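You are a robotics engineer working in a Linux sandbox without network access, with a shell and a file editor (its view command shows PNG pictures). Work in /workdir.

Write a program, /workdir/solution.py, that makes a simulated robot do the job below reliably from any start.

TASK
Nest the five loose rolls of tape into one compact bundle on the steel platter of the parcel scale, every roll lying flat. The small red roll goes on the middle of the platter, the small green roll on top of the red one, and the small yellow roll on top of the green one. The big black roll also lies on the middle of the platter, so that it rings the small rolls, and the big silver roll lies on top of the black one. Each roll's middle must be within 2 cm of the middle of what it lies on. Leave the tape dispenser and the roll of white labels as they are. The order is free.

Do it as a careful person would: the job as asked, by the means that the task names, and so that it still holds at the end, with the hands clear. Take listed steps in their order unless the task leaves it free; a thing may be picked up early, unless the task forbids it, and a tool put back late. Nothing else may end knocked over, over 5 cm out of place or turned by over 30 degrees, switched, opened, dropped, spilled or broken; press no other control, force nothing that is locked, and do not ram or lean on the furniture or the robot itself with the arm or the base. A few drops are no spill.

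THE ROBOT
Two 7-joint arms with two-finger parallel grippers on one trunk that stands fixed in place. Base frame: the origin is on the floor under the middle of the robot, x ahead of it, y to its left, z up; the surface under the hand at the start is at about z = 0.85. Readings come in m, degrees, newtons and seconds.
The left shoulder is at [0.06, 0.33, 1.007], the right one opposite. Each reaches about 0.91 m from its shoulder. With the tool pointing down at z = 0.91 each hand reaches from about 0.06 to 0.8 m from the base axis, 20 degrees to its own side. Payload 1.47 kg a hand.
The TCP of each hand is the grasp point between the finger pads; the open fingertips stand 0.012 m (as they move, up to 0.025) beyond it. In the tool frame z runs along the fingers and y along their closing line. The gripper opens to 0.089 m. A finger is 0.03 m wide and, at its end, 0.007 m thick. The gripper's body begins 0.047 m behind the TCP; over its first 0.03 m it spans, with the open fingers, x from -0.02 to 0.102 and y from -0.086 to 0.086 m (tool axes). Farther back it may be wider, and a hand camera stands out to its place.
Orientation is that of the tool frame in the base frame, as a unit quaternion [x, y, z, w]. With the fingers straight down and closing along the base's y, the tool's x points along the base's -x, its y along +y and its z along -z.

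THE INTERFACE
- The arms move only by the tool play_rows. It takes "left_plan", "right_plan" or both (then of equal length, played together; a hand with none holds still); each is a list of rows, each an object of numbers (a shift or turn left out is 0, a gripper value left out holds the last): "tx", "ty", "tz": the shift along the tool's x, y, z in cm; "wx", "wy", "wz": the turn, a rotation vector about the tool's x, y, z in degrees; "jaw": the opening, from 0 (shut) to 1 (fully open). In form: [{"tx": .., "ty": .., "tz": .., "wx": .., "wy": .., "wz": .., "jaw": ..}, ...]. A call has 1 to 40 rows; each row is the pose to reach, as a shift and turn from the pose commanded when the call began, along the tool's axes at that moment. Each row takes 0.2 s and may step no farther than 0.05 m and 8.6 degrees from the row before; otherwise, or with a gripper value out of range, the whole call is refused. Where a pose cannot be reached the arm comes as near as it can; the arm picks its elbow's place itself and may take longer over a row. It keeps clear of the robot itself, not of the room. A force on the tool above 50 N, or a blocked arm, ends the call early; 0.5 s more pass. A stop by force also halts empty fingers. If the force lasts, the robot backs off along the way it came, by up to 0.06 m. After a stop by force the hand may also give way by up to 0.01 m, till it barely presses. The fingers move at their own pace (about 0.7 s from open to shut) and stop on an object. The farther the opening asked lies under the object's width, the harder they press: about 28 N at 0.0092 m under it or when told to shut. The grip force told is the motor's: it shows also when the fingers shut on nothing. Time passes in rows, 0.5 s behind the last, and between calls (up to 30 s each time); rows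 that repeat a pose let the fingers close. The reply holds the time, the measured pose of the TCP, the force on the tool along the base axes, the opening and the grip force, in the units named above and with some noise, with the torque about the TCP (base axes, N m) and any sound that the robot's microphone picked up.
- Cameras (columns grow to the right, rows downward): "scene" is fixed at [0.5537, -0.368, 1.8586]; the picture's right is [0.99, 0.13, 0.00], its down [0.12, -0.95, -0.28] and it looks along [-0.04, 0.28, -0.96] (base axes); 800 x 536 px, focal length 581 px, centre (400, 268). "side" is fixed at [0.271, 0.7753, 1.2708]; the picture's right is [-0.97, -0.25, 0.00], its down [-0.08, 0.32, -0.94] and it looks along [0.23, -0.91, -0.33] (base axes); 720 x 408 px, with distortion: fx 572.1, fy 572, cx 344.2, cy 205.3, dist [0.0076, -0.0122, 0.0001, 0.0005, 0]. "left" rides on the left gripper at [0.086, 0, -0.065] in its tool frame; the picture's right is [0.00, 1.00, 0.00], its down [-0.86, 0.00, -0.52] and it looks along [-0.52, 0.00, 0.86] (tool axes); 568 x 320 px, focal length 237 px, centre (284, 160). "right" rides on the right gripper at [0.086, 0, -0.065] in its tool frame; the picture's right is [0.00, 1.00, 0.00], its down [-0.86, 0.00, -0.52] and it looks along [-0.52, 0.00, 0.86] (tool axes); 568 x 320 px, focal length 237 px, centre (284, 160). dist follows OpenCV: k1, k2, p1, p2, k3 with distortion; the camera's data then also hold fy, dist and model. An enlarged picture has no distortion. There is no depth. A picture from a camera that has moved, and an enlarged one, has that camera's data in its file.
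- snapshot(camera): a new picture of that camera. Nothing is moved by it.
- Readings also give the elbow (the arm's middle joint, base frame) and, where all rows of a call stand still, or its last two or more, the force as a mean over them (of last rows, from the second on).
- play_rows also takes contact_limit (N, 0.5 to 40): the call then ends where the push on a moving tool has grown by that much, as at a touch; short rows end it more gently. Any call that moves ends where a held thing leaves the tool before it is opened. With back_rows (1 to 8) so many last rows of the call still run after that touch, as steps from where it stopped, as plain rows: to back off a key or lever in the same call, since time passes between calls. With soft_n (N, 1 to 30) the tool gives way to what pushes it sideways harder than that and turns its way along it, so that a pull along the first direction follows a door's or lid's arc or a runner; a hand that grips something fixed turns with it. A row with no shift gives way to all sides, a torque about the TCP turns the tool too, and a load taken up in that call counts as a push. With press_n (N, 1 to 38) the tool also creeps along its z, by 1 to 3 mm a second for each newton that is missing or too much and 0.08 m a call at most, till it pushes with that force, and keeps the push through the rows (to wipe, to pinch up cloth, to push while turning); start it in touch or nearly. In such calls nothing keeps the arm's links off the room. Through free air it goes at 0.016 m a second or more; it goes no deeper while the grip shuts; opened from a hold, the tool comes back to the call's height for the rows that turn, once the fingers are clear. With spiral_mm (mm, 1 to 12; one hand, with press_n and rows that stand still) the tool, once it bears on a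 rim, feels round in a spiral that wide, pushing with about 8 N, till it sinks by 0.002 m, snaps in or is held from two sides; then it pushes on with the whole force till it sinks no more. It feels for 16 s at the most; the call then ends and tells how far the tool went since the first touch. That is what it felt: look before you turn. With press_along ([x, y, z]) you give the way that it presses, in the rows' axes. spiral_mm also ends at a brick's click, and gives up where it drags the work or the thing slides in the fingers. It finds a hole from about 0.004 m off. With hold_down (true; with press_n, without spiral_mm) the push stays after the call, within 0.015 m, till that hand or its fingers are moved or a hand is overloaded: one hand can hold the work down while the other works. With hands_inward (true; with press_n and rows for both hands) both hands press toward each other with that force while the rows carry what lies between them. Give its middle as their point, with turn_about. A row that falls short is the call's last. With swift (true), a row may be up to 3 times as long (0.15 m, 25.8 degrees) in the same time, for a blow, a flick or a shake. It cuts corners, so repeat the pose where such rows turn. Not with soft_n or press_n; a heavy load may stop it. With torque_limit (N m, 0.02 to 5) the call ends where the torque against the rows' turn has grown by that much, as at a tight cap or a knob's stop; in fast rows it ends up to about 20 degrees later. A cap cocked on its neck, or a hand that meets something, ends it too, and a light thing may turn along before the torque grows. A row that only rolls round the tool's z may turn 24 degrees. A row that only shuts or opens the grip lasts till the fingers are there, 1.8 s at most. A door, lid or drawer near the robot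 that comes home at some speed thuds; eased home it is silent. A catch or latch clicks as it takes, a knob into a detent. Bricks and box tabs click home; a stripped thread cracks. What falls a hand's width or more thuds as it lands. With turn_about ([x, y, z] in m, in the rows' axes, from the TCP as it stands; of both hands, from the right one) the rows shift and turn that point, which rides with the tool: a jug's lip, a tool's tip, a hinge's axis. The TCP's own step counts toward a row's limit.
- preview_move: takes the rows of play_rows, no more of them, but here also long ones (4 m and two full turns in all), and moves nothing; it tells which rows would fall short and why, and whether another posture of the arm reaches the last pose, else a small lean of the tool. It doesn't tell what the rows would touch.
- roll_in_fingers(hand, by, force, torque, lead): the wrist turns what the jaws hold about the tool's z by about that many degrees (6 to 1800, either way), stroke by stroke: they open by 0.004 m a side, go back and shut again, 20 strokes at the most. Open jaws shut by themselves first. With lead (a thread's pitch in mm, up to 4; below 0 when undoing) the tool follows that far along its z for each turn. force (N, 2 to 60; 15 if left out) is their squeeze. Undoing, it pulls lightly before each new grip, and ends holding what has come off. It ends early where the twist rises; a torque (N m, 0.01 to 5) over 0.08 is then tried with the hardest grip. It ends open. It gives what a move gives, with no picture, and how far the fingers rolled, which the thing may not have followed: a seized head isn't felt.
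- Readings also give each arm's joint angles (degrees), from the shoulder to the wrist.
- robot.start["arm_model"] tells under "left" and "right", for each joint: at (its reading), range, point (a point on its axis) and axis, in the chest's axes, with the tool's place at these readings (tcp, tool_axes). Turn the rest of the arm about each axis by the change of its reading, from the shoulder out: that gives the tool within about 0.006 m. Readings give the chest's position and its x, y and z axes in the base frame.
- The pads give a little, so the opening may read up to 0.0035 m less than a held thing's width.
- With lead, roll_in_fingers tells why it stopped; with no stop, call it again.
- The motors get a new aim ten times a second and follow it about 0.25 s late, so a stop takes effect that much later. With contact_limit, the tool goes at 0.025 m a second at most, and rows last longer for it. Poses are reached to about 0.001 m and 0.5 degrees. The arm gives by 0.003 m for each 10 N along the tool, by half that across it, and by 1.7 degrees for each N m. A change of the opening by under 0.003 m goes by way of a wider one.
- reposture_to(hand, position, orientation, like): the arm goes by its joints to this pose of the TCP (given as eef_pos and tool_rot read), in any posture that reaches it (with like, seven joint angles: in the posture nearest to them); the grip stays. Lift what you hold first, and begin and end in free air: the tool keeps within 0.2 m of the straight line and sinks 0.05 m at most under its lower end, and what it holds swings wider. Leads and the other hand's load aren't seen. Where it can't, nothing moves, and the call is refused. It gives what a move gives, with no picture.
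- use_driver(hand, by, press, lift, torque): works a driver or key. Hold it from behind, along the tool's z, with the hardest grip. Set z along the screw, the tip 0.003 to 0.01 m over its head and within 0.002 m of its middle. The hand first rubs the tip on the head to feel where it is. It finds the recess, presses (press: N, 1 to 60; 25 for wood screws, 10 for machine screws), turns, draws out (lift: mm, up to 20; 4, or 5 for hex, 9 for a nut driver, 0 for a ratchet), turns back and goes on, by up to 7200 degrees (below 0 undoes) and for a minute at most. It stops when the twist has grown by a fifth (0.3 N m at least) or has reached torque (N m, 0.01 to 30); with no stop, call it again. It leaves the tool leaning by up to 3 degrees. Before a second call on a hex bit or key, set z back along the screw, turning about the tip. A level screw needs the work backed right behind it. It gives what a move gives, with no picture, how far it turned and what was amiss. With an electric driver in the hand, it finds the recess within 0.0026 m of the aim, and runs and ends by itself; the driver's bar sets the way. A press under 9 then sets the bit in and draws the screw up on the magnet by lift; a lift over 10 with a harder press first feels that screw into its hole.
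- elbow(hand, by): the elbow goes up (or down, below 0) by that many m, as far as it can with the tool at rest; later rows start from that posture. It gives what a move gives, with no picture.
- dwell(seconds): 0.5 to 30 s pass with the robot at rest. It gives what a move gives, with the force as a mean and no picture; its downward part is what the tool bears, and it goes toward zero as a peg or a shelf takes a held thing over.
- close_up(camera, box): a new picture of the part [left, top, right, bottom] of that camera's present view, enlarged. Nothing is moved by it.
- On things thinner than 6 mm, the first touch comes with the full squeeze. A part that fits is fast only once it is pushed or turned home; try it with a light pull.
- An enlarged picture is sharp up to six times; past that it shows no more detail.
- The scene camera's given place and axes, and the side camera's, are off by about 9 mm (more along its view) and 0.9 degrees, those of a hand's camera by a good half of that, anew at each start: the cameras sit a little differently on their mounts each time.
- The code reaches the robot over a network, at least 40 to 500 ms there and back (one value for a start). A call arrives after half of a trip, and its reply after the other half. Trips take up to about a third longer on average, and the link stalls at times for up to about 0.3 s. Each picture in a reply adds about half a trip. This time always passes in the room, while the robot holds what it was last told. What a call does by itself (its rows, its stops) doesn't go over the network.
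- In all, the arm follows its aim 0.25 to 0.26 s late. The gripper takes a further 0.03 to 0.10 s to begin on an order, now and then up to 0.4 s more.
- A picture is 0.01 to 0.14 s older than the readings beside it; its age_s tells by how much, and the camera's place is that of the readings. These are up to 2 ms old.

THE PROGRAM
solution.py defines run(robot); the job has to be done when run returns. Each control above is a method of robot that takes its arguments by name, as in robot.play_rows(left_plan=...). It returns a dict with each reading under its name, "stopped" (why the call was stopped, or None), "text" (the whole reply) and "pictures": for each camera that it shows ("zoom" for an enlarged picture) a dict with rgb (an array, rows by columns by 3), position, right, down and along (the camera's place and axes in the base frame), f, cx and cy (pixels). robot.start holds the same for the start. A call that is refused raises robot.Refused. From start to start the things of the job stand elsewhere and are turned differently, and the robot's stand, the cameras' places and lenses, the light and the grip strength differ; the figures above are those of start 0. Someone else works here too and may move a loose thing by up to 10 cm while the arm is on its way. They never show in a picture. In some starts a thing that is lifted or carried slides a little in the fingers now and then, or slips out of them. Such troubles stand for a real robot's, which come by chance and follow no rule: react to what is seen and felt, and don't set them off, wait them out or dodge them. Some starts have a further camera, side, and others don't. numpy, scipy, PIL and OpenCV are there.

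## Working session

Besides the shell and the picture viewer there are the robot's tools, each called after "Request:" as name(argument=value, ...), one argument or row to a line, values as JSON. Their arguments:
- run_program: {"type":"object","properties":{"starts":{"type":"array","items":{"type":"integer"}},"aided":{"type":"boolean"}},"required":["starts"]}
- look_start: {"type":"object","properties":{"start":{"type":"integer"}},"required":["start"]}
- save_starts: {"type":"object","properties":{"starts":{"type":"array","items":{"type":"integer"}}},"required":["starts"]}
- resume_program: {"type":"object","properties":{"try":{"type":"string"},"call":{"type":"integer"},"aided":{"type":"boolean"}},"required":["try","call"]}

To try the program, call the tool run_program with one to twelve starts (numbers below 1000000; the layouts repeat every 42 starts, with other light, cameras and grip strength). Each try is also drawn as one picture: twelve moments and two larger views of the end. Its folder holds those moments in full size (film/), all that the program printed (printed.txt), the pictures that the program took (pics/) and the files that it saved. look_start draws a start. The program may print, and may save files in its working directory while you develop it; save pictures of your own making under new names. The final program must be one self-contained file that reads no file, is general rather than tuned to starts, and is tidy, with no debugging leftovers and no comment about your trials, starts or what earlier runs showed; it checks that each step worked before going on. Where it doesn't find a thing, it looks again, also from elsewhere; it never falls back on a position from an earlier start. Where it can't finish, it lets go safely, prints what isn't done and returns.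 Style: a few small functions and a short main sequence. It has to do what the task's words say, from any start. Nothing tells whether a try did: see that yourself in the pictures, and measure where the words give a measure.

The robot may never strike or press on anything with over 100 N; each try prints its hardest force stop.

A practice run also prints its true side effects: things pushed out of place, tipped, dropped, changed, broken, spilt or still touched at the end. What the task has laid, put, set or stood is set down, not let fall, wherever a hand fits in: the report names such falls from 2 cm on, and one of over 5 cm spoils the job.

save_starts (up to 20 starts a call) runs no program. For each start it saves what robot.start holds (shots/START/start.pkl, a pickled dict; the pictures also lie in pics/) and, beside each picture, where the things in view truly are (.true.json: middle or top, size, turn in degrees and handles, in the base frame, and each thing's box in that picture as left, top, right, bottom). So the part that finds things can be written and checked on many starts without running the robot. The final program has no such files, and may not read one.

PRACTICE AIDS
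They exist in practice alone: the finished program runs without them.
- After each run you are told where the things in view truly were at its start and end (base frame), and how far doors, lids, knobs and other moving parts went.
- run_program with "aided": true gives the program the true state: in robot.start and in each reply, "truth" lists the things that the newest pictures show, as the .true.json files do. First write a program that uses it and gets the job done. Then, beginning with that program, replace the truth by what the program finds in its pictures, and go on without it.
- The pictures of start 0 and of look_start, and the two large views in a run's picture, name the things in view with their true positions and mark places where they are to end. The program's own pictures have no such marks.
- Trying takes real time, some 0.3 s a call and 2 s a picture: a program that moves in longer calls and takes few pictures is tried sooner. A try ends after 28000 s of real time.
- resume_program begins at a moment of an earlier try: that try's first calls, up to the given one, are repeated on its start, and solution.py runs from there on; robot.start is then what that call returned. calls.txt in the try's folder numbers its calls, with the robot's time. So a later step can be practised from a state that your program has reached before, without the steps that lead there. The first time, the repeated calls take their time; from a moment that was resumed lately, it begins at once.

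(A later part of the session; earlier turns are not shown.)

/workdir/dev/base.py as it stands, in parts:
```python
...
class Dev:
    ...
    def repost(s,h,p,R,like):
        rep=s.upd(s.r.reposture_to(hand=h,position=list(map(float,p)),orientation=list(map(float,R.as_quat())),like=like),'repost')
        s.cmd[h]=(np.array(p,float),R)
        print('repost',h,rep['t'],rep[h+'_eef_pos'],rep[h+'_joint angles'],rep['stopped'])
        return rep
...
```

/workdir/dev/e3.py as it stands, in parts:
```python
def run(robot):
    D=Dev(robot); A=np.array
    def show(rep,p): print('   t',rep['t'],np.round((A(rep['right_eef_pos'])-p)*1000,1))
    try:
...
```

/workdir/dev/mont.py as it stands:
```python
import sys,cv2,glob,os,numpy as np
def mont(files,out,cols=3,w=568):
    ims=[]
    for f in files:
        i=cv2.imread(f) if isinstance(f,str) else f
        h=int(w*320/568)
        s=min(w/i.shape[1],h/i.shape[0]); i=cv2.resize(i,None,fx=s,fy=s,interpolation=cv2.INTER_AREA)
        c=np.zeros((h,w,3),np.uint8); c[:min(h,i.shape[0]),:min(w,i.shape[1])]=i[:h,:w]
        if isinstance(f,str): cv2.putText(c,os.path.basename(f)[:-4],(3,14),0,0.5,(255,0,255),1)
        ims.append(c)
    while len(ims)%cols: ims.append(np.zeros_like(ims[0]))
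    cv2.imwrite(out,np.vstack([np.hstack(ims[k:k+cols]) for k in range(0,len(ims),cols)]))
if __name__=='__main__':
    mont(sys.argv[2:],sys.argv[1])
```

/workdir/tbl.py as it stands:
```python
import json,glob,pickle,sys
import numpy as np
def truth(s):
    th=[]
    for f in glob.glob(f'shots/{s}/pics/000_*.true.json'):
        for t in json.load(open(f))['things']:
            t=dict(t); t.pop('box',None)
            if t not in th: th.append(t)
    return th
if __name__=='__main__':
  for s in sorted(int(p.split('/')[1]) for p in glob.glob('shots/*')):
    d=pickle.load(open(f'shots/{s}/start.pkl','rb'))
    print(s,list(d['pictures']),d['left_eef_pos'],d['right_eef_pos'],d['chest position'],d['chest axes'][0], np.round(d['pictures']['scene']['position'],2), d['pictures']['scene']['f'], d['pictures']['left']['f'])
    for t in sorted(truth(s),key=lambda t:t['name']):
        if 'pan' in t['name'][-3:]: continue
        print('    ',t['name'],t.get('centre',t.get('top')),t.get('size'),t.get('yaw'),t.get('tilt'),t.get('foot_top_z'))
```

Request:
run_program(
  starts=[0],
)

```text
start 0: the program ran to its end; ended at 64 s after 45 calls; force stops 0; side effects: none; picture: runs/004_start0/film.png
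truly, at the start (base frame, m): insulating tape middle [0.402, -0.256, 0.859], turned 118.0 degrees; parcel scale platter top [0.61, -0.27, 0.908], turned -90.0 degrees; insulating tape middle [0.578, -0.074, 0.859], turned -50.0 degrees; duct tape middle [0.877, -0.026, 0.874], turned 142.0 degrees; insulating tape middle [0.375, 0.035, 0.859], turned 48.0 degrees; duct tape middle [0.726, 0.259, 0.874], turned 130.0 degrees; parcel scale pan middle [0.61, -0.27, 0.904], slid to -0.0 (shut -0.002, open 0.012); tape dispenser middle [0.41, 0.4, 0.886], turned -80.0 degrees; parcel scale power switch middle [0.767, -0.2, 1.025], turned to 90.0 degrees (shut 0.0, open 90.0)
truly, at the end (base frame, m): insulating tape middle [0.402, -0.256, 0.859], turned 118.0 degrees; parcel scale platter top [0.61, -0.27, 0.908], turned -90.0 degrees; insulating tape middle [0.578, -0.074, 0.859], turned -50.0 degrees; duct tape middle [0.877, -0.026, 0.874], turned 142.0 degrees; insulating tape middle [0.375, 0.035, 0.859], turned 48.0 degrees; duct tape middle [0.726, 0.259, 0.874], turned 130.0 degrees; parcel scale pan middle [0.61, -0.27, 0.904], slid to -0.0 (shut -0.002, open 0.012); parcel scale power switch middle [0.767, -0.2, 1.025], turned to 90.0 degrees (shut 0.0, open 90.0); tape dispenser middle [0.41, 0.4, 0.886], turned -80.0 degrees; parcel scale tare button middle [0.772, -0.345, 1.025], slid to -0.0 (shut 0.0, open 0.004)
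truly, parts that move: parcel scale pan slides from -2 (shut) to 12 (open) mm: -0 at the start, -0 to -0 on the way, -0 at the end; parcel scale power switch turns from 0 (shut) to 90 (open) degrees: 90 at the start, 90 to 90 on the way, 90 at the end; parcel scale tare button slides from 0 (shut) to 4 (open) mm: -0 at the start, -0 to -0 on the way, -0 at the end; packing bench middle drawer slides from 0 (shut) to 382 (open) mm: 0 at the start, 0 to 0 on the way, 0 at the end
 0.1, 0.3] T [-0.01, 0.0, 0.02] J [-0.8, 6.3, 16.3, 104.5, -1.8, 69.4, 76.2] 
   t 47.5 [ 0.4 -0.5 -1.6]
fix right t 48.4 at [ 0.5505 -0.2006  0.9995] err [ 0.4 -0.4 -0.1] 0.15 w 0.0223 ff 0.1 F [-0.8, -0.6, -1.1] T [0.0, 0.01, 0.03] J [-0.8, 6.2, 16.3, 104.4, -1.8, 69.5, 76.2] 
   t 48.4 [ 0.5 -0.6 -0.5]
down right t 50.6 at [ 0.552  -0.2014  0.9586] err [ 1.9 -1.2 -1. ] 0.15 w 0.0223 ff 0.1 F [-0.9, -0.1, 0.5] T [-0.03, 0.02, -0.01] J [-0.6, 8.1, 16.0, 109.0, -2.4, 63.3, 76.5] 
   t 50.6 [ 2.  -1.4 -1.4]
go right t 52.1 at [ 0.6594 -0.2494  1.0018] err [-0.6  0.6  1.8] 0.28 w 0.0223 ff 0.1 F [-0.2, 0.1, 0.3] T [-0.03, 0.03, 0.0] J [-1.6, 27.0, 12.7, 75.7, -5.7, 78.0, 71.0] 
fix right t 52.9 at [ 0.661  -0.2502  1.0001] err [0.4 0.4 1.9] 0.15 w 0.0223 ff 0.1 F [-0.1, 0.2, -0.7] T [-0.01, -0.01, 0.01] J [-1.6, 27.2, 12.6, 75.7, -5.8, 77.7, 71.0] 
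   t 52.9 [ 1.  -0.2  0.1]
fix right t 53.8 at [ 0.6598 -0.2506  0.9991] err [ 0.2 -0.2  1. ] 0.15 w 0.0223 ff 0.0 F [-0.1, 0.8, -0.2] T [-0.01, -0.02, -0.04] J [-1.7, 27.0, 12.6, 76.3, -5.7, 77.4, 71.0] 
   t 53.8 [-0.2 -0.6 -0.9]
fix right t 54.7 at [ 0.6598 -0.2493  0.9993] err [0.  0.5 0.3] 0.15 w 0.0223 ff 0.0 F [0.2, -0.2, -0.3] T [0.0, 0.0, 0.0] J [-1.6, 27.0, 12.7, 76.2, -5.7, 77.4, 71.1] 
   t 54.7 [-0.2  0.7 -0.7]
down right t 56.9 at [ 0.6596 -0.2502  0.9592] err [-0.2 -0.4  0.2] 0.19 w 0.0223 ff 0.1 F [-0.3, 0.8, -1.3] T [-0.01, 0.01, 0.0] J [-1.7, 27.5, 12.2, 81.9, -5.8, 71.2, 71.2] 
   t 56.9 [-0.4 -0.2 -0.8]
go right t 59.3 at [ 4.985e-01 -9.000e-04  9.777e-01] err [-1.5 -0.9 -2.3] 0.15 w 0.0223 ff 0.0 F [-1.4, 0.6, 0.4] T [-0.01, -0.01, -0.01] J [15.5, 15.9, 24.4, 96.7, -6.9, 68.9, 101.7] 
fix right t 60.1 at [5.006e-01 3.000e-04 9.803e-01] err [-0.9 -0.6 -2. ] 0.15 w 0.0223 ff 0.0 F [0.3, 0.9, 0.9] T [-0.02, 0.05, 0.03] J [15.7, 16.3, 24.4, 95.7, -7.0, 69.4, 101.8] 
   t 60.1 [0.6 0.3 0.3]
fix right t 61.0 at [5.005e-01 4.000e-04 9.812e-01] err [-0.4 -0.2 -0.8] 0.15 w 0.0223 ff 0.1 F [0.8, 0.4, -0.1] T [-0.02, -0.01, -0.04] J [15.7, 16.3, 24.4, 95.7, -7.0, 69.5, 101.8] 
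   t 61.0 [0.5 0.4 1.2]
fix right t 61.8 at [5.007e-01 4.000e-04 9.801e-01] err [ 0.3  0.2 -0.7] 0.15 w 0.0223 ff 0.0 F [-0.3, 0.7, -0.2] T [-0.04, -0.03, 0.02] J [15.7, 16.3, 24.4, 95.8, -7.0, 69.4, 101.8] 
   t 61.8 [0.7 0.4 0.1]
down right t 64.1 at [ 0.4987 -0.001   0.9401] err [-1.7 -1.2 -0.7] 0.15 w 0.0223 ff 0.1 F [0.7, -0.7, 0.3] T [0.0, 0.02, 0.01] J [15.8, 17.5, 23.8, 100.9, -7.7, 63.2, 102.3] 
   t 64.1 [-1.3 -1.   0.1]
```

```bash
cd /workdir; R=$(ls -d runs/* | tail -1); sed -e 's/ w 0.*//' -e 's/at \[[^]]*\]//' $R/printed.txt; cat > dev/grid.py <<'E'
import pickle,sys,cv2,numpy as np
from scipy.spatial.transform import Rotation as Rot
log=pickle.load(open(sys.argv[1]+'/log.pkl','rb'))
out=[]
for k,(tag,r) in enumerate([x for x in log if x[0]=='zoom']):
    p=r['pictures']['zoom']; st=r['state']; R=Rot.from_quat(st['right_tool_rot']); t=np.array(st['right_eef_pos'])
    a,z=np.meshgrid(np.arange(-130,130,0.5)/1000,np.arange(-280,40,0.5)/1000)
    P=np.stack([a,0*a,z],-1) if k==0 else np.stack([0*a,a,z],-1)
    W=R.apply(P.reshape(-1,3))+t-p['position']
    u=p['cx']+p['f']*(W@p['right'])/(W@p['along'])-.5; v=p['cy']+p['f']*(W@p['down'])/(W@p['along'])-.5
    im=cv2.remap(p['rgb'][...,::-1].copy(),u.reshape(a.shape).astype('f'),v.reshape(a.shape).astype('f'),1)
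    im=(255*(im/255.)**0.6).astype('u1')
    for g in range(-120,130,20):
        x=int((g+130)*2); cv2.line(im,(x,0),(x,640),(0,0,255) if g==0 else (0,200,0),1); cv2.putText(im,str(g),(x,630),0,.35,(255,0,0))
    for g in range(-280,40,20):
        y=int((g+280)*2); cv2.line(im,(0,y),(520,y),(0,0,255) if g==0 else (0,200,0),1); cv2.putText(im,str(g),(0,y),0,.35,(255,0,0))
    out.append(im)
cv2.imwrite('pics/a.png',np.hstack(out))
E
python3 dev/grid.py $R
```

```text
repost left 3.5 [0.1494, 0.6501, 1.3003] [-33.2, -11.9, -30.8, 68.7, -7.3, 121.4, -7.0] None
repost right 7.2 [0.3997, -0.2496, 1.0993] [6.0, -24.8, 5.6, 119.0, 2.3, 85.7, 11.0] None
pose right t 10.6  err [-1.1  0.1  0.7] 0.23
pose right t 14.5  err [-0.3 -0.5  0.9] 0.17
pose right t 16.8  err [-0.4 -0.5  0.9] 0.17
go right t 21.9  err [0.6 1.4 0.7] 0.34
   t 23.5 [0.2 1.  0. ]
   t 25.2 [ 0.2  1.  -0.1]
   t 26.8 [ 0.2  1.  -0.1]
   t 28.4 [ 0.2  1.  -0.1]
   t 29.3 [ 0.2  1.  -0.1]
   t 30.1 [ 0.2  1.  -0.1]
   t 31.0 [ 0.2  1.  -0.1]
step right t 31.8  err [ 0.5  0.8 -0.5] 0.2
step right t 32.7  err [ 0.  -0.4  0.4] 0.15
step right t 33.5  err [ 0.  -0.4  0.3] 0.15
step right t 34.3  err [-0.3  0.1  0. ] 0.15
step right t 35.2  err [ 0.2 -0.1  0.6] 0.15
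step right t 36.0  err [-0.4  0.1 -0.2] 0.15
up right t 37.1  err [-0.1 -0.1 -0.5] 0.15
step right t 38.1  err [-1.4 -0.1  2.2] 0.2
step right t 39.2  err [-0.3  0.5  1. ] 0.15
step right t 40.2  err [-0.2 -0.1  0.3] 0.23
step right t 41.3  err [-0.9  0.5  0.1] 0.15
step right t 42.3  err [-1.7  0.1  1. ] 0.15
step right t 43.4  err [-2.4 -1.2 -0.2] 0.28
up right t 44.6  err [ 0.4 -0.4  2.1] 0.15
go right t 45.8  err [-0.4 -1.1  2.2] 0.28
fix right t 46.7  err [-0.5  0.7  2. ] 0.15
   t 46.7 [-0.1  1.8 -0.2]
fix right t 47.5  err [-0.1  0.2  0.4] 0.2
   t 47.5 [ 0.4 -0.5 -1.6]
fix right t 48.4  err [ 0.4 -0.4 -0.1] 0.15
   t 48.4 [ 0.5 -0.6 -0.5]
down right t 50.6  err [ 1.9 -1.2 -1. ] 0.15
   t 50.6 [ 2.  -1.4 -1.4]
go right t 52.1  err [-0.6  0.6  1.8] 0.28
fix right t 52.9  err [0.4 0.4 1.9] 0.15
   t 52.9 [ 1.  -0.2  0.1]
fix right t 53.8  err [ 0.2 -0.2  1. ] 0.15
   t 53.8 [-0.2 -0.6 -0.9]
fix right t 54.7  err [0.  0.5 0.3] 0.15
   t 54.7 [-0.2  0.7 -0.7]
down right t 56.9  err [-0.2 -0.4  0.2] 0.19
   t 56.9 [-0.4 -0.2 -0.8]
go right t 59.3  err [-1.5 -0.9 -2.3] 0.15
fix right t 60.1  err [-0.9 -0.6 -2. ] 0.15
   t 60.1 [0.6 0.3 0.3]
fix right t 61.0  err [-0.4 -0.2 -0.8] 0.15
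   t 61.0 [0.5 0.4 1.2]
fix right t 61.8  err [ 0.3  0.2 -0.7] 0.15
   t 61.8 [0.7 0.4 0.1]
down right t 64.1  err [-1.7 -1.2 -0.7] 0.15
   t 64.1 [-1.3 -1.   0.1]
```

View /workdir/pics/a.png

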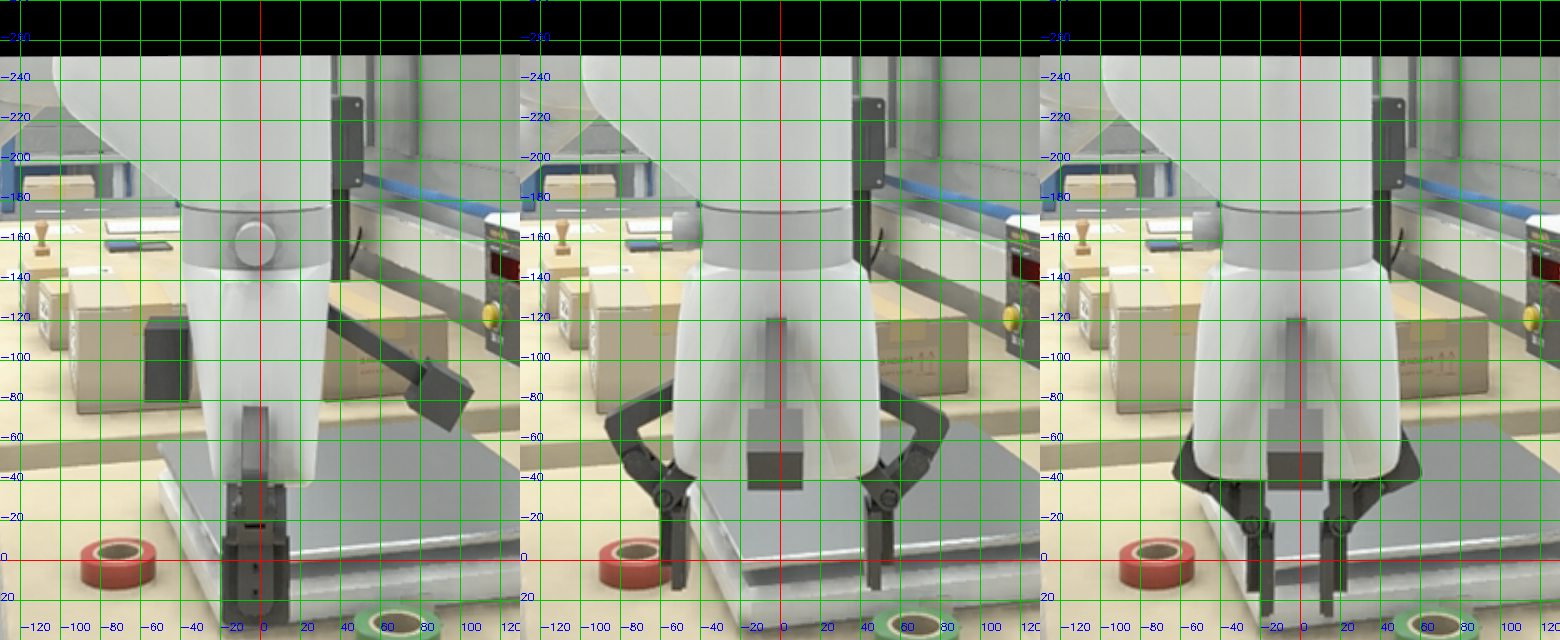

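```bash
cd /workdir; cat > dev/ov.py <<'E'
import pickle,sys,cv2,numpy as np,itertools
sys.path.insert(0,'.'); sys.path.insert(0,'dev')
from tbl import truth
from mont import mont
def proj(p,X):
    W=np.array(X)-p['position']; d=W@p['along']
    return np.stack([p['cx']+p['f']*(W@p['right'])/d-.5,p['cy']+p['f']*(W@p['down'])/d-.5],-1)
boxes=[((-.16,.17),(-.16,.16),(.85,.89)),((.17,.245),(-.12,.12),(.99,1.125)),((.21,.22),(-.6,1.2),(1.5,1.5)),((0.02,0.40),(.83,1.02),(.85,1.02)),((.47,.47),(-.3,1.2),(.85,.97))]
ims=[]
for s,c in ((1,'side'),(4,'side'),(10,'side'),(12,'side'),(3,'scene'),(16,'scene'),(9,'scene'),(4,'scene'),(6,'side')):
    p=pickle.load(open(f'shots/{s}/start.pkl','rb'))['pictures'][c]
    P=np.array([t for t in truth(s) if 'platter' in t['name']][0]['top']); P[2]=0
    im=p['rgb'][...,::-1].copy()
    for b in boxes:
        C=list(itertools.product(*b))
        for i,j in itertools.combinations(range(8),2):
            if bin(i^j).count('1')==1:
                L=np.linspace(P+C[i],P+C[j],30); L=L[(L-p['position'])@p['along']>0.1]
                if len(L)>1: cv2.polylines(im,[proj(p,L).round().astype(np.int32)],False,(255,0,255),1)
    ims.append(im)
mont(ims,'pics/a.png',3,620)
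E
python3 dev/ov.py
```

```text
(no output)
```

View /workdir/pics/a.png

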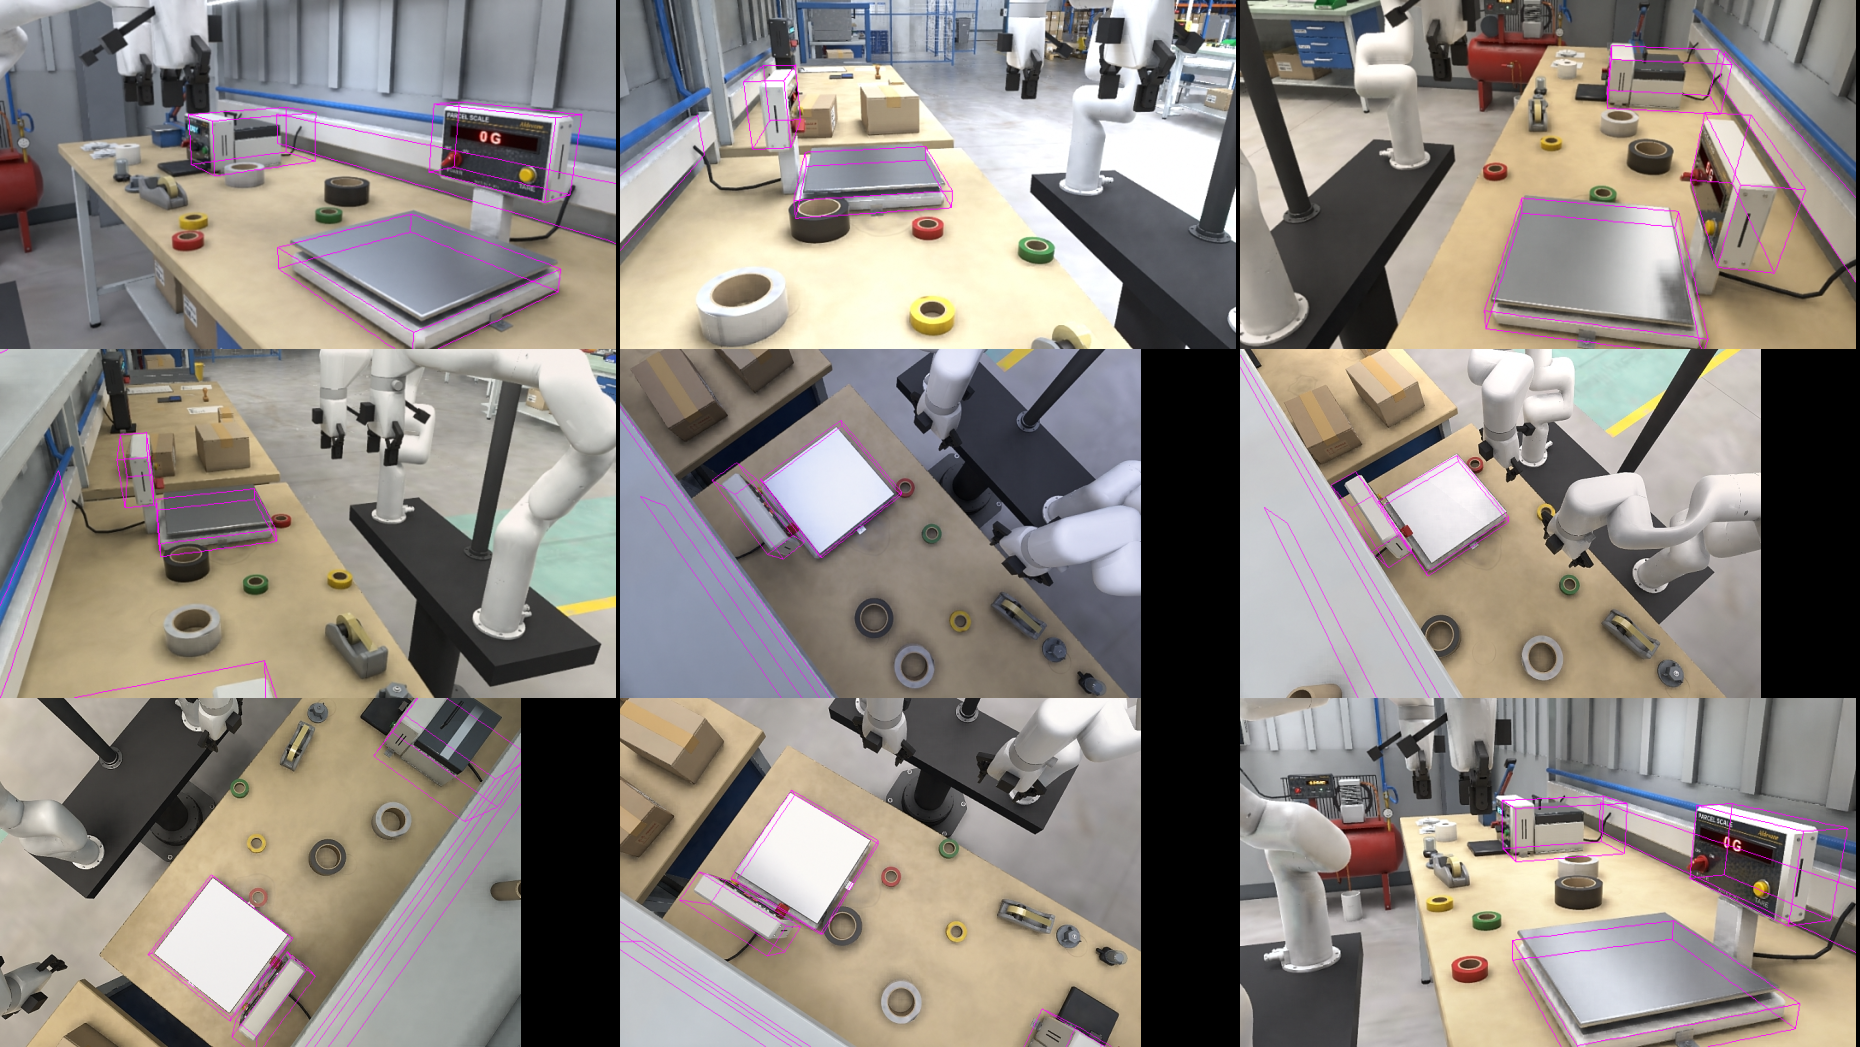

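```bash
cd /workdir; python3 - <<'E'
import pickle,sys,numpy as np
from tbl import truth
E={1:[(530,535),(800,437)],3:[(0,54),(360,535)],4:[(0,305),(350,535)],6:[(15,4),(245,535)],7:[(0,284),(248,535)]}
A=[];b=[]
for s,pts in E.items():
    p=pickle.load(open(f'shots/{s}/start.pkl','rb'))['pictures']['scene']
    P=np.array([t for t in truth(s) if 'platter' in t['name']][0]['top']); P[2]=0
    for u,v in pts:
        d=p['along']+p['right']*(u-p['cx'])/p['f']+p['down']*(v-p['cy'])/p['f']
        o=p['position']-P
        print(s,o.round(2),(d[0]/d[2]).round(3))
        A.append([1,-d[0]/d[2]]); b.append(o[0]-o[2]*d[0]/d[2])
print(np.linalg.lstsq(np.array(A),np.array(b),rcond=None))
for s in range(20):
    d=pickle.load(open(f'shots/{s}/start.pkl','rb'))
    print(s,d['left_joint angles'],d['right_joint angles'])
E
```

```text
1 [0.07 0.23 2.  ] -0.321
1 [0.07 0.23 2.  ] -0.315
3 [0.08 0.35 1.94] -0.256
3 [0.08 0.35 1.94] -0.245
4 [0.07 0.3  1.87] -0.322
4 [0.07 0.3  1.87] -0.325
6 [-0.01  0.54  2.3 ] -0.283
6 [-0.01  0.54  2.3 ] -0.282
7 [0.13 0.4  1.93] -0.209
7 [0.13 0.4  1.93] -0.219
(array([0.21954453, 1.45901721]), array([0.00266271]), np.int32(2), array([3.28212896, 0.12599739]))
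0 [45.4, -17.9, -8.5, 114.3, -2.7, 83.5, -142.4] [68.5, -30.7, -27.5, 115.9, -13.7, 91.8, -136.1]
1 [88.1, -53.4, -50.8, 105.8, -41.1, 108.9, -143.9] [38.6, -1.1, 5.2, 87.6, 0.1, 93.4, -136.1]
2 [67.6, -41.9, -24.2, 109.9, -16.8, 108.6, -136.4] [49.5, -17.1, -11.7, 111.0, -3.4, 85.8, -141.3]
3 [95.4, -38.1, -55.5, 100.3, -31.3, 101.7, -140.5] [47.6, -15.1, -9.5, 106.1, -2.5, 88.8, -141.5]
4 [60.9, -38.1, -23.0, 119.6, -14.0, 96.0, -139.1] [45.2, -15.2, -7.3, 111.9, -1.9, 83.2, -141.6]
5 [52.2, -14.5, -14.0, 95.1, -3.5, 99.0, -141.9] [68.1, -35.7, -27.5, 119.7, -15.7, 92.7, -135.6]
6 [-59.7, -51.8, 32.8, 122.6, 25.9, 102.9, 148.3] [39.2, -9.5, -0.2, 97.3, -0.1, 92.2, -141.0]
7 [66.5, -35.9, -25.0, 110.1, -14.7, 102.7, -137.5] [55.4, -18.0, -16.8, 104.1, -5.1, 93.2, -140.9]
8 [67.7, -23.8, -26.1, 102.5, -10.3, 98.9, -138.1] [70.5, -23.9, -27.9, 99.4, -11.1, 101.8, -137.6]
9 [60.1, -36.5, -22.6, 119.6, -13.2, 94.6, -139.5] [-47.2, -13.7, 9.3, 103.0, 2.2, 90.6, 141.9]
10 [76.2, -47.8, -27.4, 113.6, -21.2, 109.5, -130.3] [39.7, -10.3, -2.1, 92.4, -0.4, 97.9, -142.5]
11 [74.5, -38.1, -40.7, 118.6, -23.8, 92.0, -140.5] [44.2, -13.6, -6.6, 100.1, -1.6, 93.3, -142.3]
12 [52.5, -25.7, -16.5, 106.2, -7.1, 98.5, -143.5] [54.3, -19.2, -16.0, 114.3, -5.2, 84.2, -140.4]
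13 [50.2, -34.6, -27.2, 123.1, -15.1, 88.5, -152.4] [48.4, -15.0, -10.6, 100.9, -2.7, 93.8, -142.0]
14 [66.6, -43.2, -24.6, 115.5, -17.1, 104.3, -136.2] [26.6, 2.0, 6.9, 84.7, -0.2, 93.3, -146.5]
15 [84.0, -54.2, -40.4, 102.6, -36.7, 118.4, -141.9] [38.6, -0.7, 5.0, 85.0, 0.1, 95.7, -136.4]
16 [47.1, -19.4, -10.5, 115.3, -3.5, 83.8, -142.4] [62.0, -29.2, -23.3, 116.4, -11.1, 90.7, -138.8]
17 [83.8, -48.3, -39.1, 110.2, -29.8, 108.3, -134.8] [37.3, -2.8, 4.3, 84.6, 0.2, 98.2, -138.4]
18 [85.7, -33.0, -45.6, 105.5, -23.1, 98.2, -138.3] [70.2, -26.6, -27.6, 103.7, -12.1, 99.9, -137.1]
19 [62.3, -27.6, -23.1, 111.5, -10.5, 94.2, -139.1] [69.4, -32.7, -27.2, 110.7, -14.5, 98.8, -136.3]
```

```bash
cd /workdir; cat > dev/col.py <<'E'
import pickle,sys,cv2,numpy as np,json
sys.path.insert(0,'.'); sys.path.insert(0,'dev')
from tbl import truth
def rect(p,c,half,n):
    g=np.linspace(-half,half,n); x,y=np.meshgrid(g,g)
    W=np.stack([x+c[0],c[1]-y,0*x+c[2]],-1)-p['position']; d=W@p['along']
    u=p['cx']+p['f']*(W@p['right'])/d-.5; v=p['cy']+p['f']*(W@p['down'])/d-.5
    return cv2.remap(p['rgb'],u.astype('f'),v.astype('f'),cv2.INTER_CUBIC)
if __name__=='__main__':
  rows=[]
  for cam in ('scene','left'):
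    for part in (0,1):
      r=[]
      for s in range(part*10,part*10+10):
        p=pickle.load(open(f'shots/{s}/start.pkl','rb'))['pictures'][cam]
        T=sorted([t for t in truth(s) if t['name'] in('duct tape','insulating tape')],key=lambda t:t['name'])
        ims=[rect(p,[*t['centre'][:2],t['foot_top_z'][1]],t['size'][0]*0.62+0.02,80) for t in T]
        r.append(np.hstack(ims))
      rows.append(np.vstack(r))
  cv2.imwrite('pics/a.png',np.hstack(rows)[...,::-1])
E
python3 dev/col.py; python3 - <<'E'
import sys; sys.path.insert(0,'/workdir/dev'); sys.path.insert(0,'/workdir')
import cv2,numpy as np
a=cv2.imread('/workdir/runs/003_start0/pics/117_right.png')[30:230,180:400]
b=cv2.imread('/workdir/runs/003_start0/pics/076_right.png')[0:100,165:275]
cv2.imwrite('/workdir/pics/b.png',np.hstack([cv2.resize(a,None,fx=3,fy=3,interpolation=0),cv2.resize(b,None,fx=6,fy=6,interpolation=0)]))
E
```

```text
(no output)
```

View /workdir/pics/a.png

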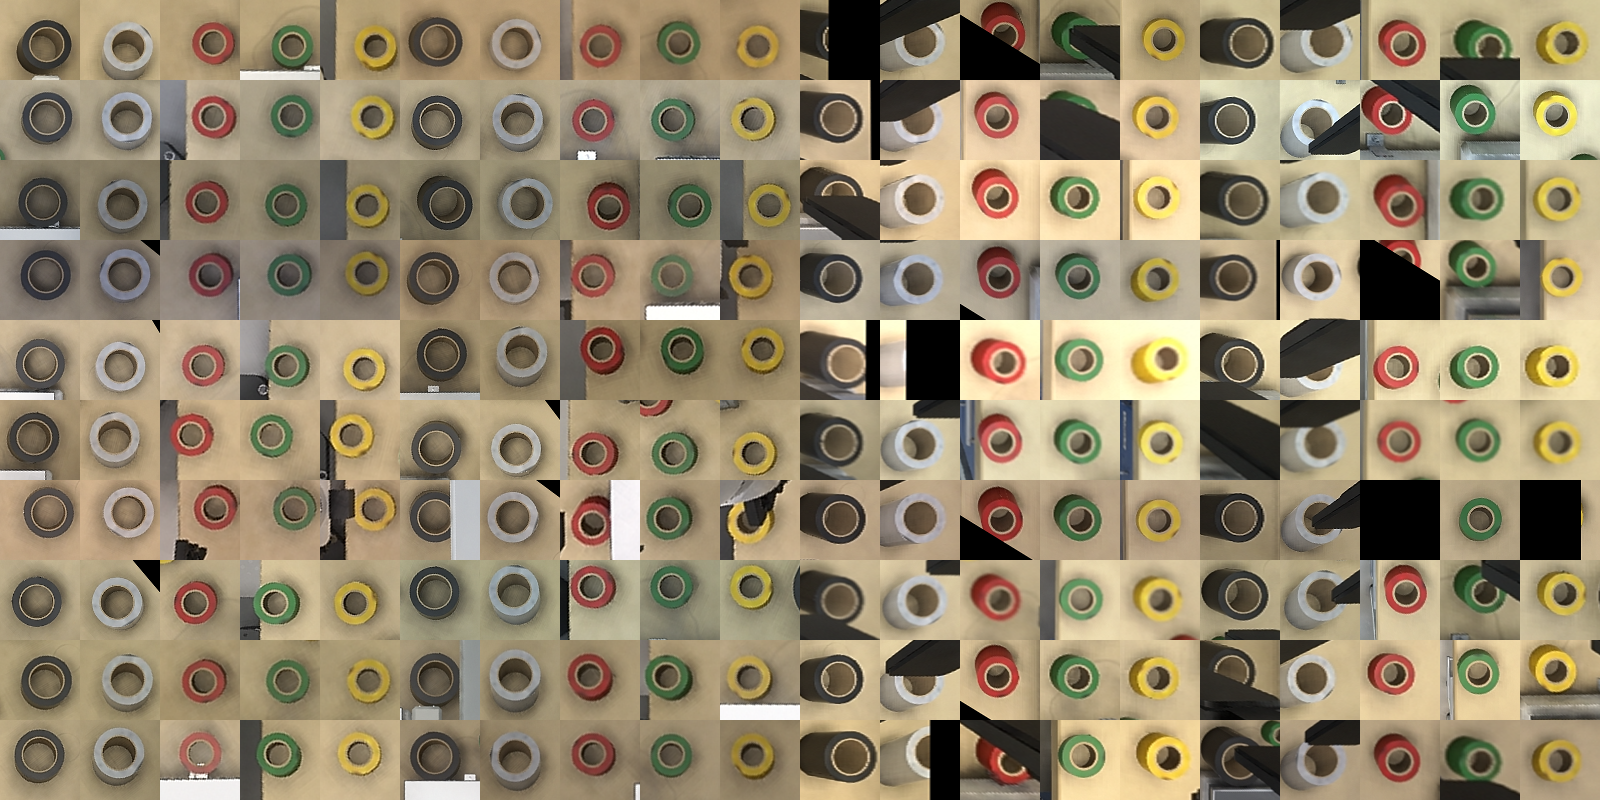

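View /workdir/pics/b.png

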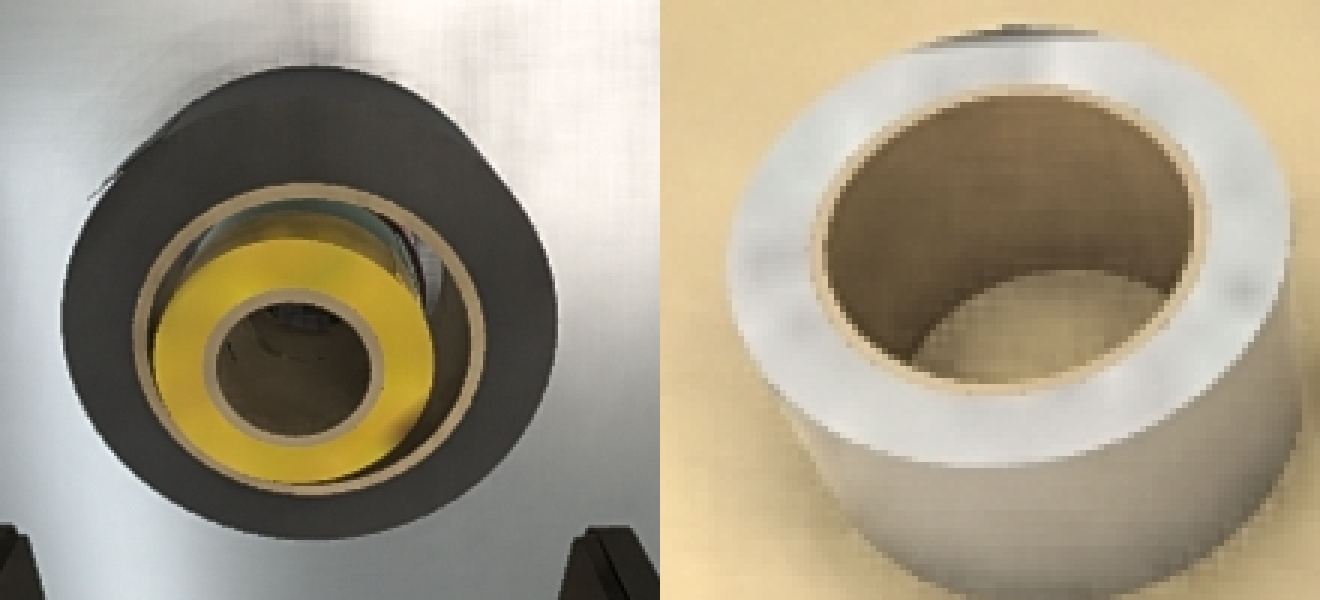

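```bash
cd /workdir; cat > dev/col2.py <<'E'
import pickle,sys,cv2,numpy as np,json
sys.path.insert(0,'.'); sys.path.insert(0,'dev')
from tbl import truth
from col import rect
names=['black','silver','red','green','yellow']
def named(s):
    T=[t for t in json.load(open(f'shots/{s}/pics/000_scene.true.json'))['things']]
    T=[t for t in truth(s) if t['name'] in('duct tape','insulating tape')]
    p=pickle.load(open(f'shots/{s}/start.pkl','rb'))['pictures']['scene']
    out={}
    big=[t for t in T if t['name']=='duct tape']; sm=[t for t in T if t['name']!='duct tape']
    def patch(t): return rect(p,[*t['centre'][:2],t['foot_top_z'][1]],t['size'][0]*0.6+0.01,40).reshape(-1,3).astype(float)+5
    big.sort(key=lambda t:np.percentile(patch(t).mean(1),80)+np.percentile(patch(t).mean(1),30))
    out['black'],out['silver']=big
    rg=lambda t:np.log(patch(t)[:,0]/patch(t)[:,1])
    sm.sort(key=lambda t:np.percentile(rg(t),90)+np.percentile(rg(t),10))
    out['green'],out['yellow'],out['red']=sm
    return {k:np.array(v['centre']) for k,v in out.items()}
if __name__=='__main__':
  S={n:[] for n in names+['bench','core']}; ALL={}
  for s in range(20):
    N=named(s); ALL[s]=N
    N['platter']=np.array([t for t in truth(s) if 'platter' in t['name']][0]['top'])
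    for cam in('scene','left','right'):
        p=pickle.load(open(f'shots/{s}/start.pkl','rb'))['pictures'][cam]
        b=rect(p,[N['platter'][0],N['platter'][1]+.35,.85],.25,60).reshape(-1,3).astype(float)
        b=b[(b[:,0]>b[:,2]*1.1)&(b[:,1]>70)]; b=np.median(b,0)
        S['bench'].append([np.log(b[0]/b[1]),np.log(b[2]/b[1]),np.log(b[1]/180)])
        for n in names:
            big=n in names[:2]; R=.0575 if big else .031
            c=N[n]+[0,0,.024 if big else .0095]
            im=rect(p,c,R+.03,int((R+.03)*2000)+1).astype('f')+4
            g=np.hypot(*np.mgrid[-R:R+.0005:.001,-R:R+.0005:.001]); k=((g>(.044 if big else .022))&(g<R-.003)).astype('f'); k/=k.sum()
            k2=(g<(.04 if big else .018)).astype('f'); k2/=k2.sum()
            L=np.log(im/(b+4)); F=np.stack([L[...,0]-L[...,1],L[...,2]-L[...,1],L[...,1]],-1)
            m=cv2.filter2D(F,-1,k); v=cv2.filter2D(F*F,-1,k)-m*m; h=cv2.filter2D(F,-1,k2)
            sc=np.linalg.norm((m-h)*[1,1,.3],axis=-1)/np.sqrt((v*[1,1,.1]).sum(-1)+.002)
            o=int(R*1000); sc=sc[o+8:-o-8,o+8:-o-8]; i=np.unravel_index(sc.argmax(),sc.shape)
            if sc.max()>2.3 and im.min()>4.5: S[n].append(m[i[0]+o+8,i[1]+o+8])
  pickle.dump(ALL,open('dev/named.pkl','wb'))
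  np.set_printoptions(precision=2,suppress=True)
  for n,v in S.items():
    if v: v=np.array(v); print(n,len(v),*[np.percentile(v[:,k],[0,5,50,95,100]) for k in range(3)])
E
python3 dev/col2.py
```

```text
black 15 [-0.11 -0.11 -0.09 -0.06 -0.05] [0.11 0.15 0.2  0.23 0.24] [-1.28 -1.24 -1.08 -0.56 -0.01]
silver 20 [-0.11 -0.11 -0.1  -0.09 -0.07] [0.2  0.2  0.22 0.24 0.24] [-0.84 -0.04  0.05  0.09  0.09]
red 36 [0.41 0.58 0.74 0.86 0.9 ] [0.09 0.1  0.15 0.2  0.23] [-1.08 -1.07 -0.88 -0.69 -0.5 ]
green 37 [-0.67 -0.59 -0.5  -0.41 -0.31] [-0.31 -0.29 -0.25 -0.15 -0.03] [-0.51 -0.47 -0.4  -0.26 -0.24]
yellow 36 [-0.05 -0.01  0.05  0.06  0.08] [-0.87 -0.81 -0.7  -0.51 -0.43] [-0.07 -0.04  0.02  0.13  0.17]
bench 60 [0.01 0.02 0.1  0.13 0.16] [-0.31 -0.28 -0.23 -0.15 -0.09] [-0.38 -0.27 -0.02  0.18  0.33]
```

```bash
cd /workdir; df -h . | tail -1; cat > dev/p1_vision.py <<'E'
"""Nests five rolls of tape on the platter of the parcel scale.

The order is red, green, black, yellow, silver: the black roll is pinched by the top of its
wall and lowered while the stack is still lower than it, and the yellow roll, which stands
out of the black one, can then be set down by its top. So no roll has to be let fall.
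"""
from collections import namedtuple

import cv2
import numpy as np
from scipy import ndimage
from scipy.optimize import least_squares
from scipy.spatial.transform import Rotation

UP = np.array([0.0, 0.0, 1.0])
BENCH_Z = 0.85
PLATTER_Z = BENCH_Z + 0.058
PLATTER_HALF = 0.145

# Radii of the tape, of the cardboard core and of the hole, and the height of a roll.
Size = namedtuple("Size", "radius core hole height")
SMALL = Size(0.031, 0.019, 0.016, 0.019)
BIG = Size(0.0575, 0.041, 0.038, 0.048)

# low, high: bounds of the colour as log(R/G), log(B/G), log(G), with the bench's colour as zero.
# contrast: mix of R, G and B in which the tape is brighter than cardboard.
# seat: how high over the platter the roll's underside ends. depth: how deep the fingers take it.
Kind = namedtuple("Kind", "size low high contrast seat depth")
ROLLS = {
    "red": Kind(SMALL, (0.28, -0.35, -3), (3, 0.7, 0.3), (1, -1, 0), 0.0, 0.014),
    "green": Kind(SMALL, (-3, -1.5, -2), (-0.23, 0.1, 0.3), (-1, 1, 0), 0.019, 0.014),
    "black": Kind(BIG, (-0.22, 0.08, -1.75), (0.04, 0.5, -0.55), (-0.3, -0.3, 0), 0.0, 0.0085),
    "yellow": Kind(SMALL, (-0.2, -3, -0.7), (0.22, -0.3, 0.6), (0, 1, -1), 0.038, 0.0075),
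    "silver": Kind(BIG, (-0.22, 0.1, -0.55), (0.02, 0.4, 0.5), (-1, 0, 1), 0.048, 0.022),
}
ORDER = list(ROLLS)

# A roll by the middle of its upper face and the direction of its axis.
Roll = namedtuple("Roll", "name top axis")


class Trouble(Exception):
    """A step did not go as planned."""


# ---------------------------------------------------------------- geometry

def unit(vectors):
    return vectors / np.linalg.norm(vectors, axis=-1, keepdims=True)


def swing(start, end):
    """The shortest turn that takes one direction into another."""
    return Rotation.from_quat([*np.cross(start, end), 1 + np.dot(start, end)])


def about_z(degrees):
    return Rotation.from_euler("z", degrees, degrees=True)


def tilt_of(axis):
    return np.degrees(np.arccos(np.clip(axis[2], -1, 1)))


def apart(a, b):
    """The level distance between two points."""
    return np.hypot(a[0] - b[0], a[1] - b[1])


def circle(count):
    angles = np.arange(count) * 2 * np.pi / count
    return np.stack([np.cos(angles), np.sin(angles), 0 * angles], -1)


def square(count):
    """Points on the four sides of a square of half-width 1, and their outward normals."""
    normals = np.repeat(circle(4), count, axis=0)
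    return normals + np.cross(UP, normals) * np.tile(np.linspace(-0.92, 0.92, count), 4)[:, None], normals


def grid(*axes):
    return np.stack(np.meshgrid(*axes, indexing="ij"), -1).reshape(-1, len(axes))


def around(point, reach, step):
    return point + grid(*[np.arange(-(r // s), r // s + 1) * s for r, s in zip(reach, step)])


# ---------------------------------------------------------------- seeing

def bench_colour(picture):
    """The colour of the wooden bench in this camera; it serves as the white balance."""
    pixels = picture["rgb"].reshape(-1, 3) + 4.0
    warmth = np.log(pixels[:, 0] / pixels[:, 2])
    wood = (warmth > 0.17) & (warmth < 0.6) & (pixels[:, 1] > 90) & (pixels[:, 0] < 1.25 * pixels[:, 1])
    return np.median(pixels[wood] if wood.sum() > 500 else pixels, axis=0)


class View:
    """A picture in bench-relative colours, with its camera's place."""

    def __init__(self, picture, bench, mount=np.zeros(6)):
        self.picture = picture
        self.rgb = cv2.GaussianBlur(((picture["rgb"] + 4.0) / bench).astype(np.float32), (0, 0), 0.6)
        red, green, blue = np.log(self.rgb).transpose(2, 0, 1)
        self.colour = np.stack([red - green, blue - green, green], -1)
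        self.greyness = blue - red
        self.correct(mount)

    def correct(self, mount):
        """Allows for the camera's shift and turn on its mount."""
        axes = np.array([self.picture[key] for key in ("right", "down", "along")])
        self.position = self.picture["position"] + mount[:3] @ axes
        self.axes = Rotation.from_rotvec(mount[3:]).as_matrix() @ axes

    def project(self, points):
        local = (points - self.position) @ self.axes.T
        middle = np.array([self.picture["cx"], self.picture["cy"]]) - 0.5
        return middle + self.picture["f"] * local[..., :2] / np.maximum(local[..., 2:], 0.01)

    def read(self, image, points):
        """The image's values at these points in space; zero outside of the picture."""
        pixels = np.moveaxis(self.project(points), -1, 0)[::-1]
        return ndimage.map_coordinates(image.astype(np.float32), pixels, order=0)

    def mask(self, low, high):
        return ((self.colour > low) & (self.colour < high)).all(-1)

    def wood(self):
        return self.mask((-0.07, -0.2, -0.6), (0.1, 0.1, 0.5))

    def edges(self, image, points, normals, reach):
        """Finds the steepest fall of the image along each normal, within reach of its point.

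        Returns a function that tells how many pixels off those edges given points are, and
        which of the points have an edge at all."""
        start = self.project(points)
        tangent = unit(self.project(points + 1e-4 * normals[1]) - start)
        across = np.stack([tangent[:, 1], -tangent[:, 0]], -1)
        span = ((self.project(points + reach * normals[0]) - start) * across).sum(-1)
        steps = np.linspace(-1, 1, 41) * (np.sign(span) * np.maximum(abs(span), 2.0))[:, None]
        pixels = start[:, None] + steps[..., None] * across[:, None]
        ahead, behind = (ndimage.map_coordinates(image, (pixels + 0.7 * s * np.sign(span)[:, None, None] * across[:, None]).T[::-1],
                                                 order=1, cval=np.nan).T for s in (1, -1))
        fall = np.nan_to_num(behind - ahead)
        peak = fall.argmax(1)
        strength = fall.max(1)
        weights = np.maximum(fall - 0.6 * strength[:, None], 0) * (abs(steps - steps[np.arange(len(peak)), peak, None]) < 1.6)
        found = start + across * ((weights * steps).sum(1) / (weights.sum(1) + 1e-9))[:, None]
        seen = (peak > 0) & (peak < 40) & (strength > max(0.015, 0.3 * np.percentile(strength, 75)))
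        return lambda moved: ((self.project(moved) - found) * across).sum(-1)[seen]
E
cat > dev/t_prof.py <<'E'
import sys,pickle; sys.path.insert(0,'dev')
from p1_vision import *
N=pickle.load(open('dev/named.pkl','rb'))
from col import rect
out=[]
for s in range(20):
    d=pickle.load(open(f'shots/{s}/start.pkl','rb'))
    for cam in('scene','left','right'):
        p=d['pictures'][cam]
        b=rect(p,[N[s]['platter'][0],N[s]['platter'][1]+.35,.85],.25,60).reshape(-1,3).astype(float)+4
        b=np.median(b[(b[:,0]>b[:,2]*1.1)&(b[:,1]>70)],0); e=np.log(bench_colour(p)/b)
        out.append([e[0]-e[1],e[2]-e[1],e[1]])
        if abs(out[-1][0])>.015 or abs(out[-1][1])>.025 or abs(e[1])>.12: print(s,cam,np.round(out[-1],3))
print(np.std(out,0))
E
python3 dev/t_prof.py
```

```text
/dev/vda        252G  1.5G   80G   2% /
3 scene [ 0.023 -0.021 -0.112]
3 right [ 0.052 -0.061 -0.452]
4 left [ 0.048 -0.006 -0.048]
9 left [-0.001  0.036 -0.068]
11 left [ 0.006 -0.029 -0.136]
[0.01035837 0.01153554 0.06844038]
```

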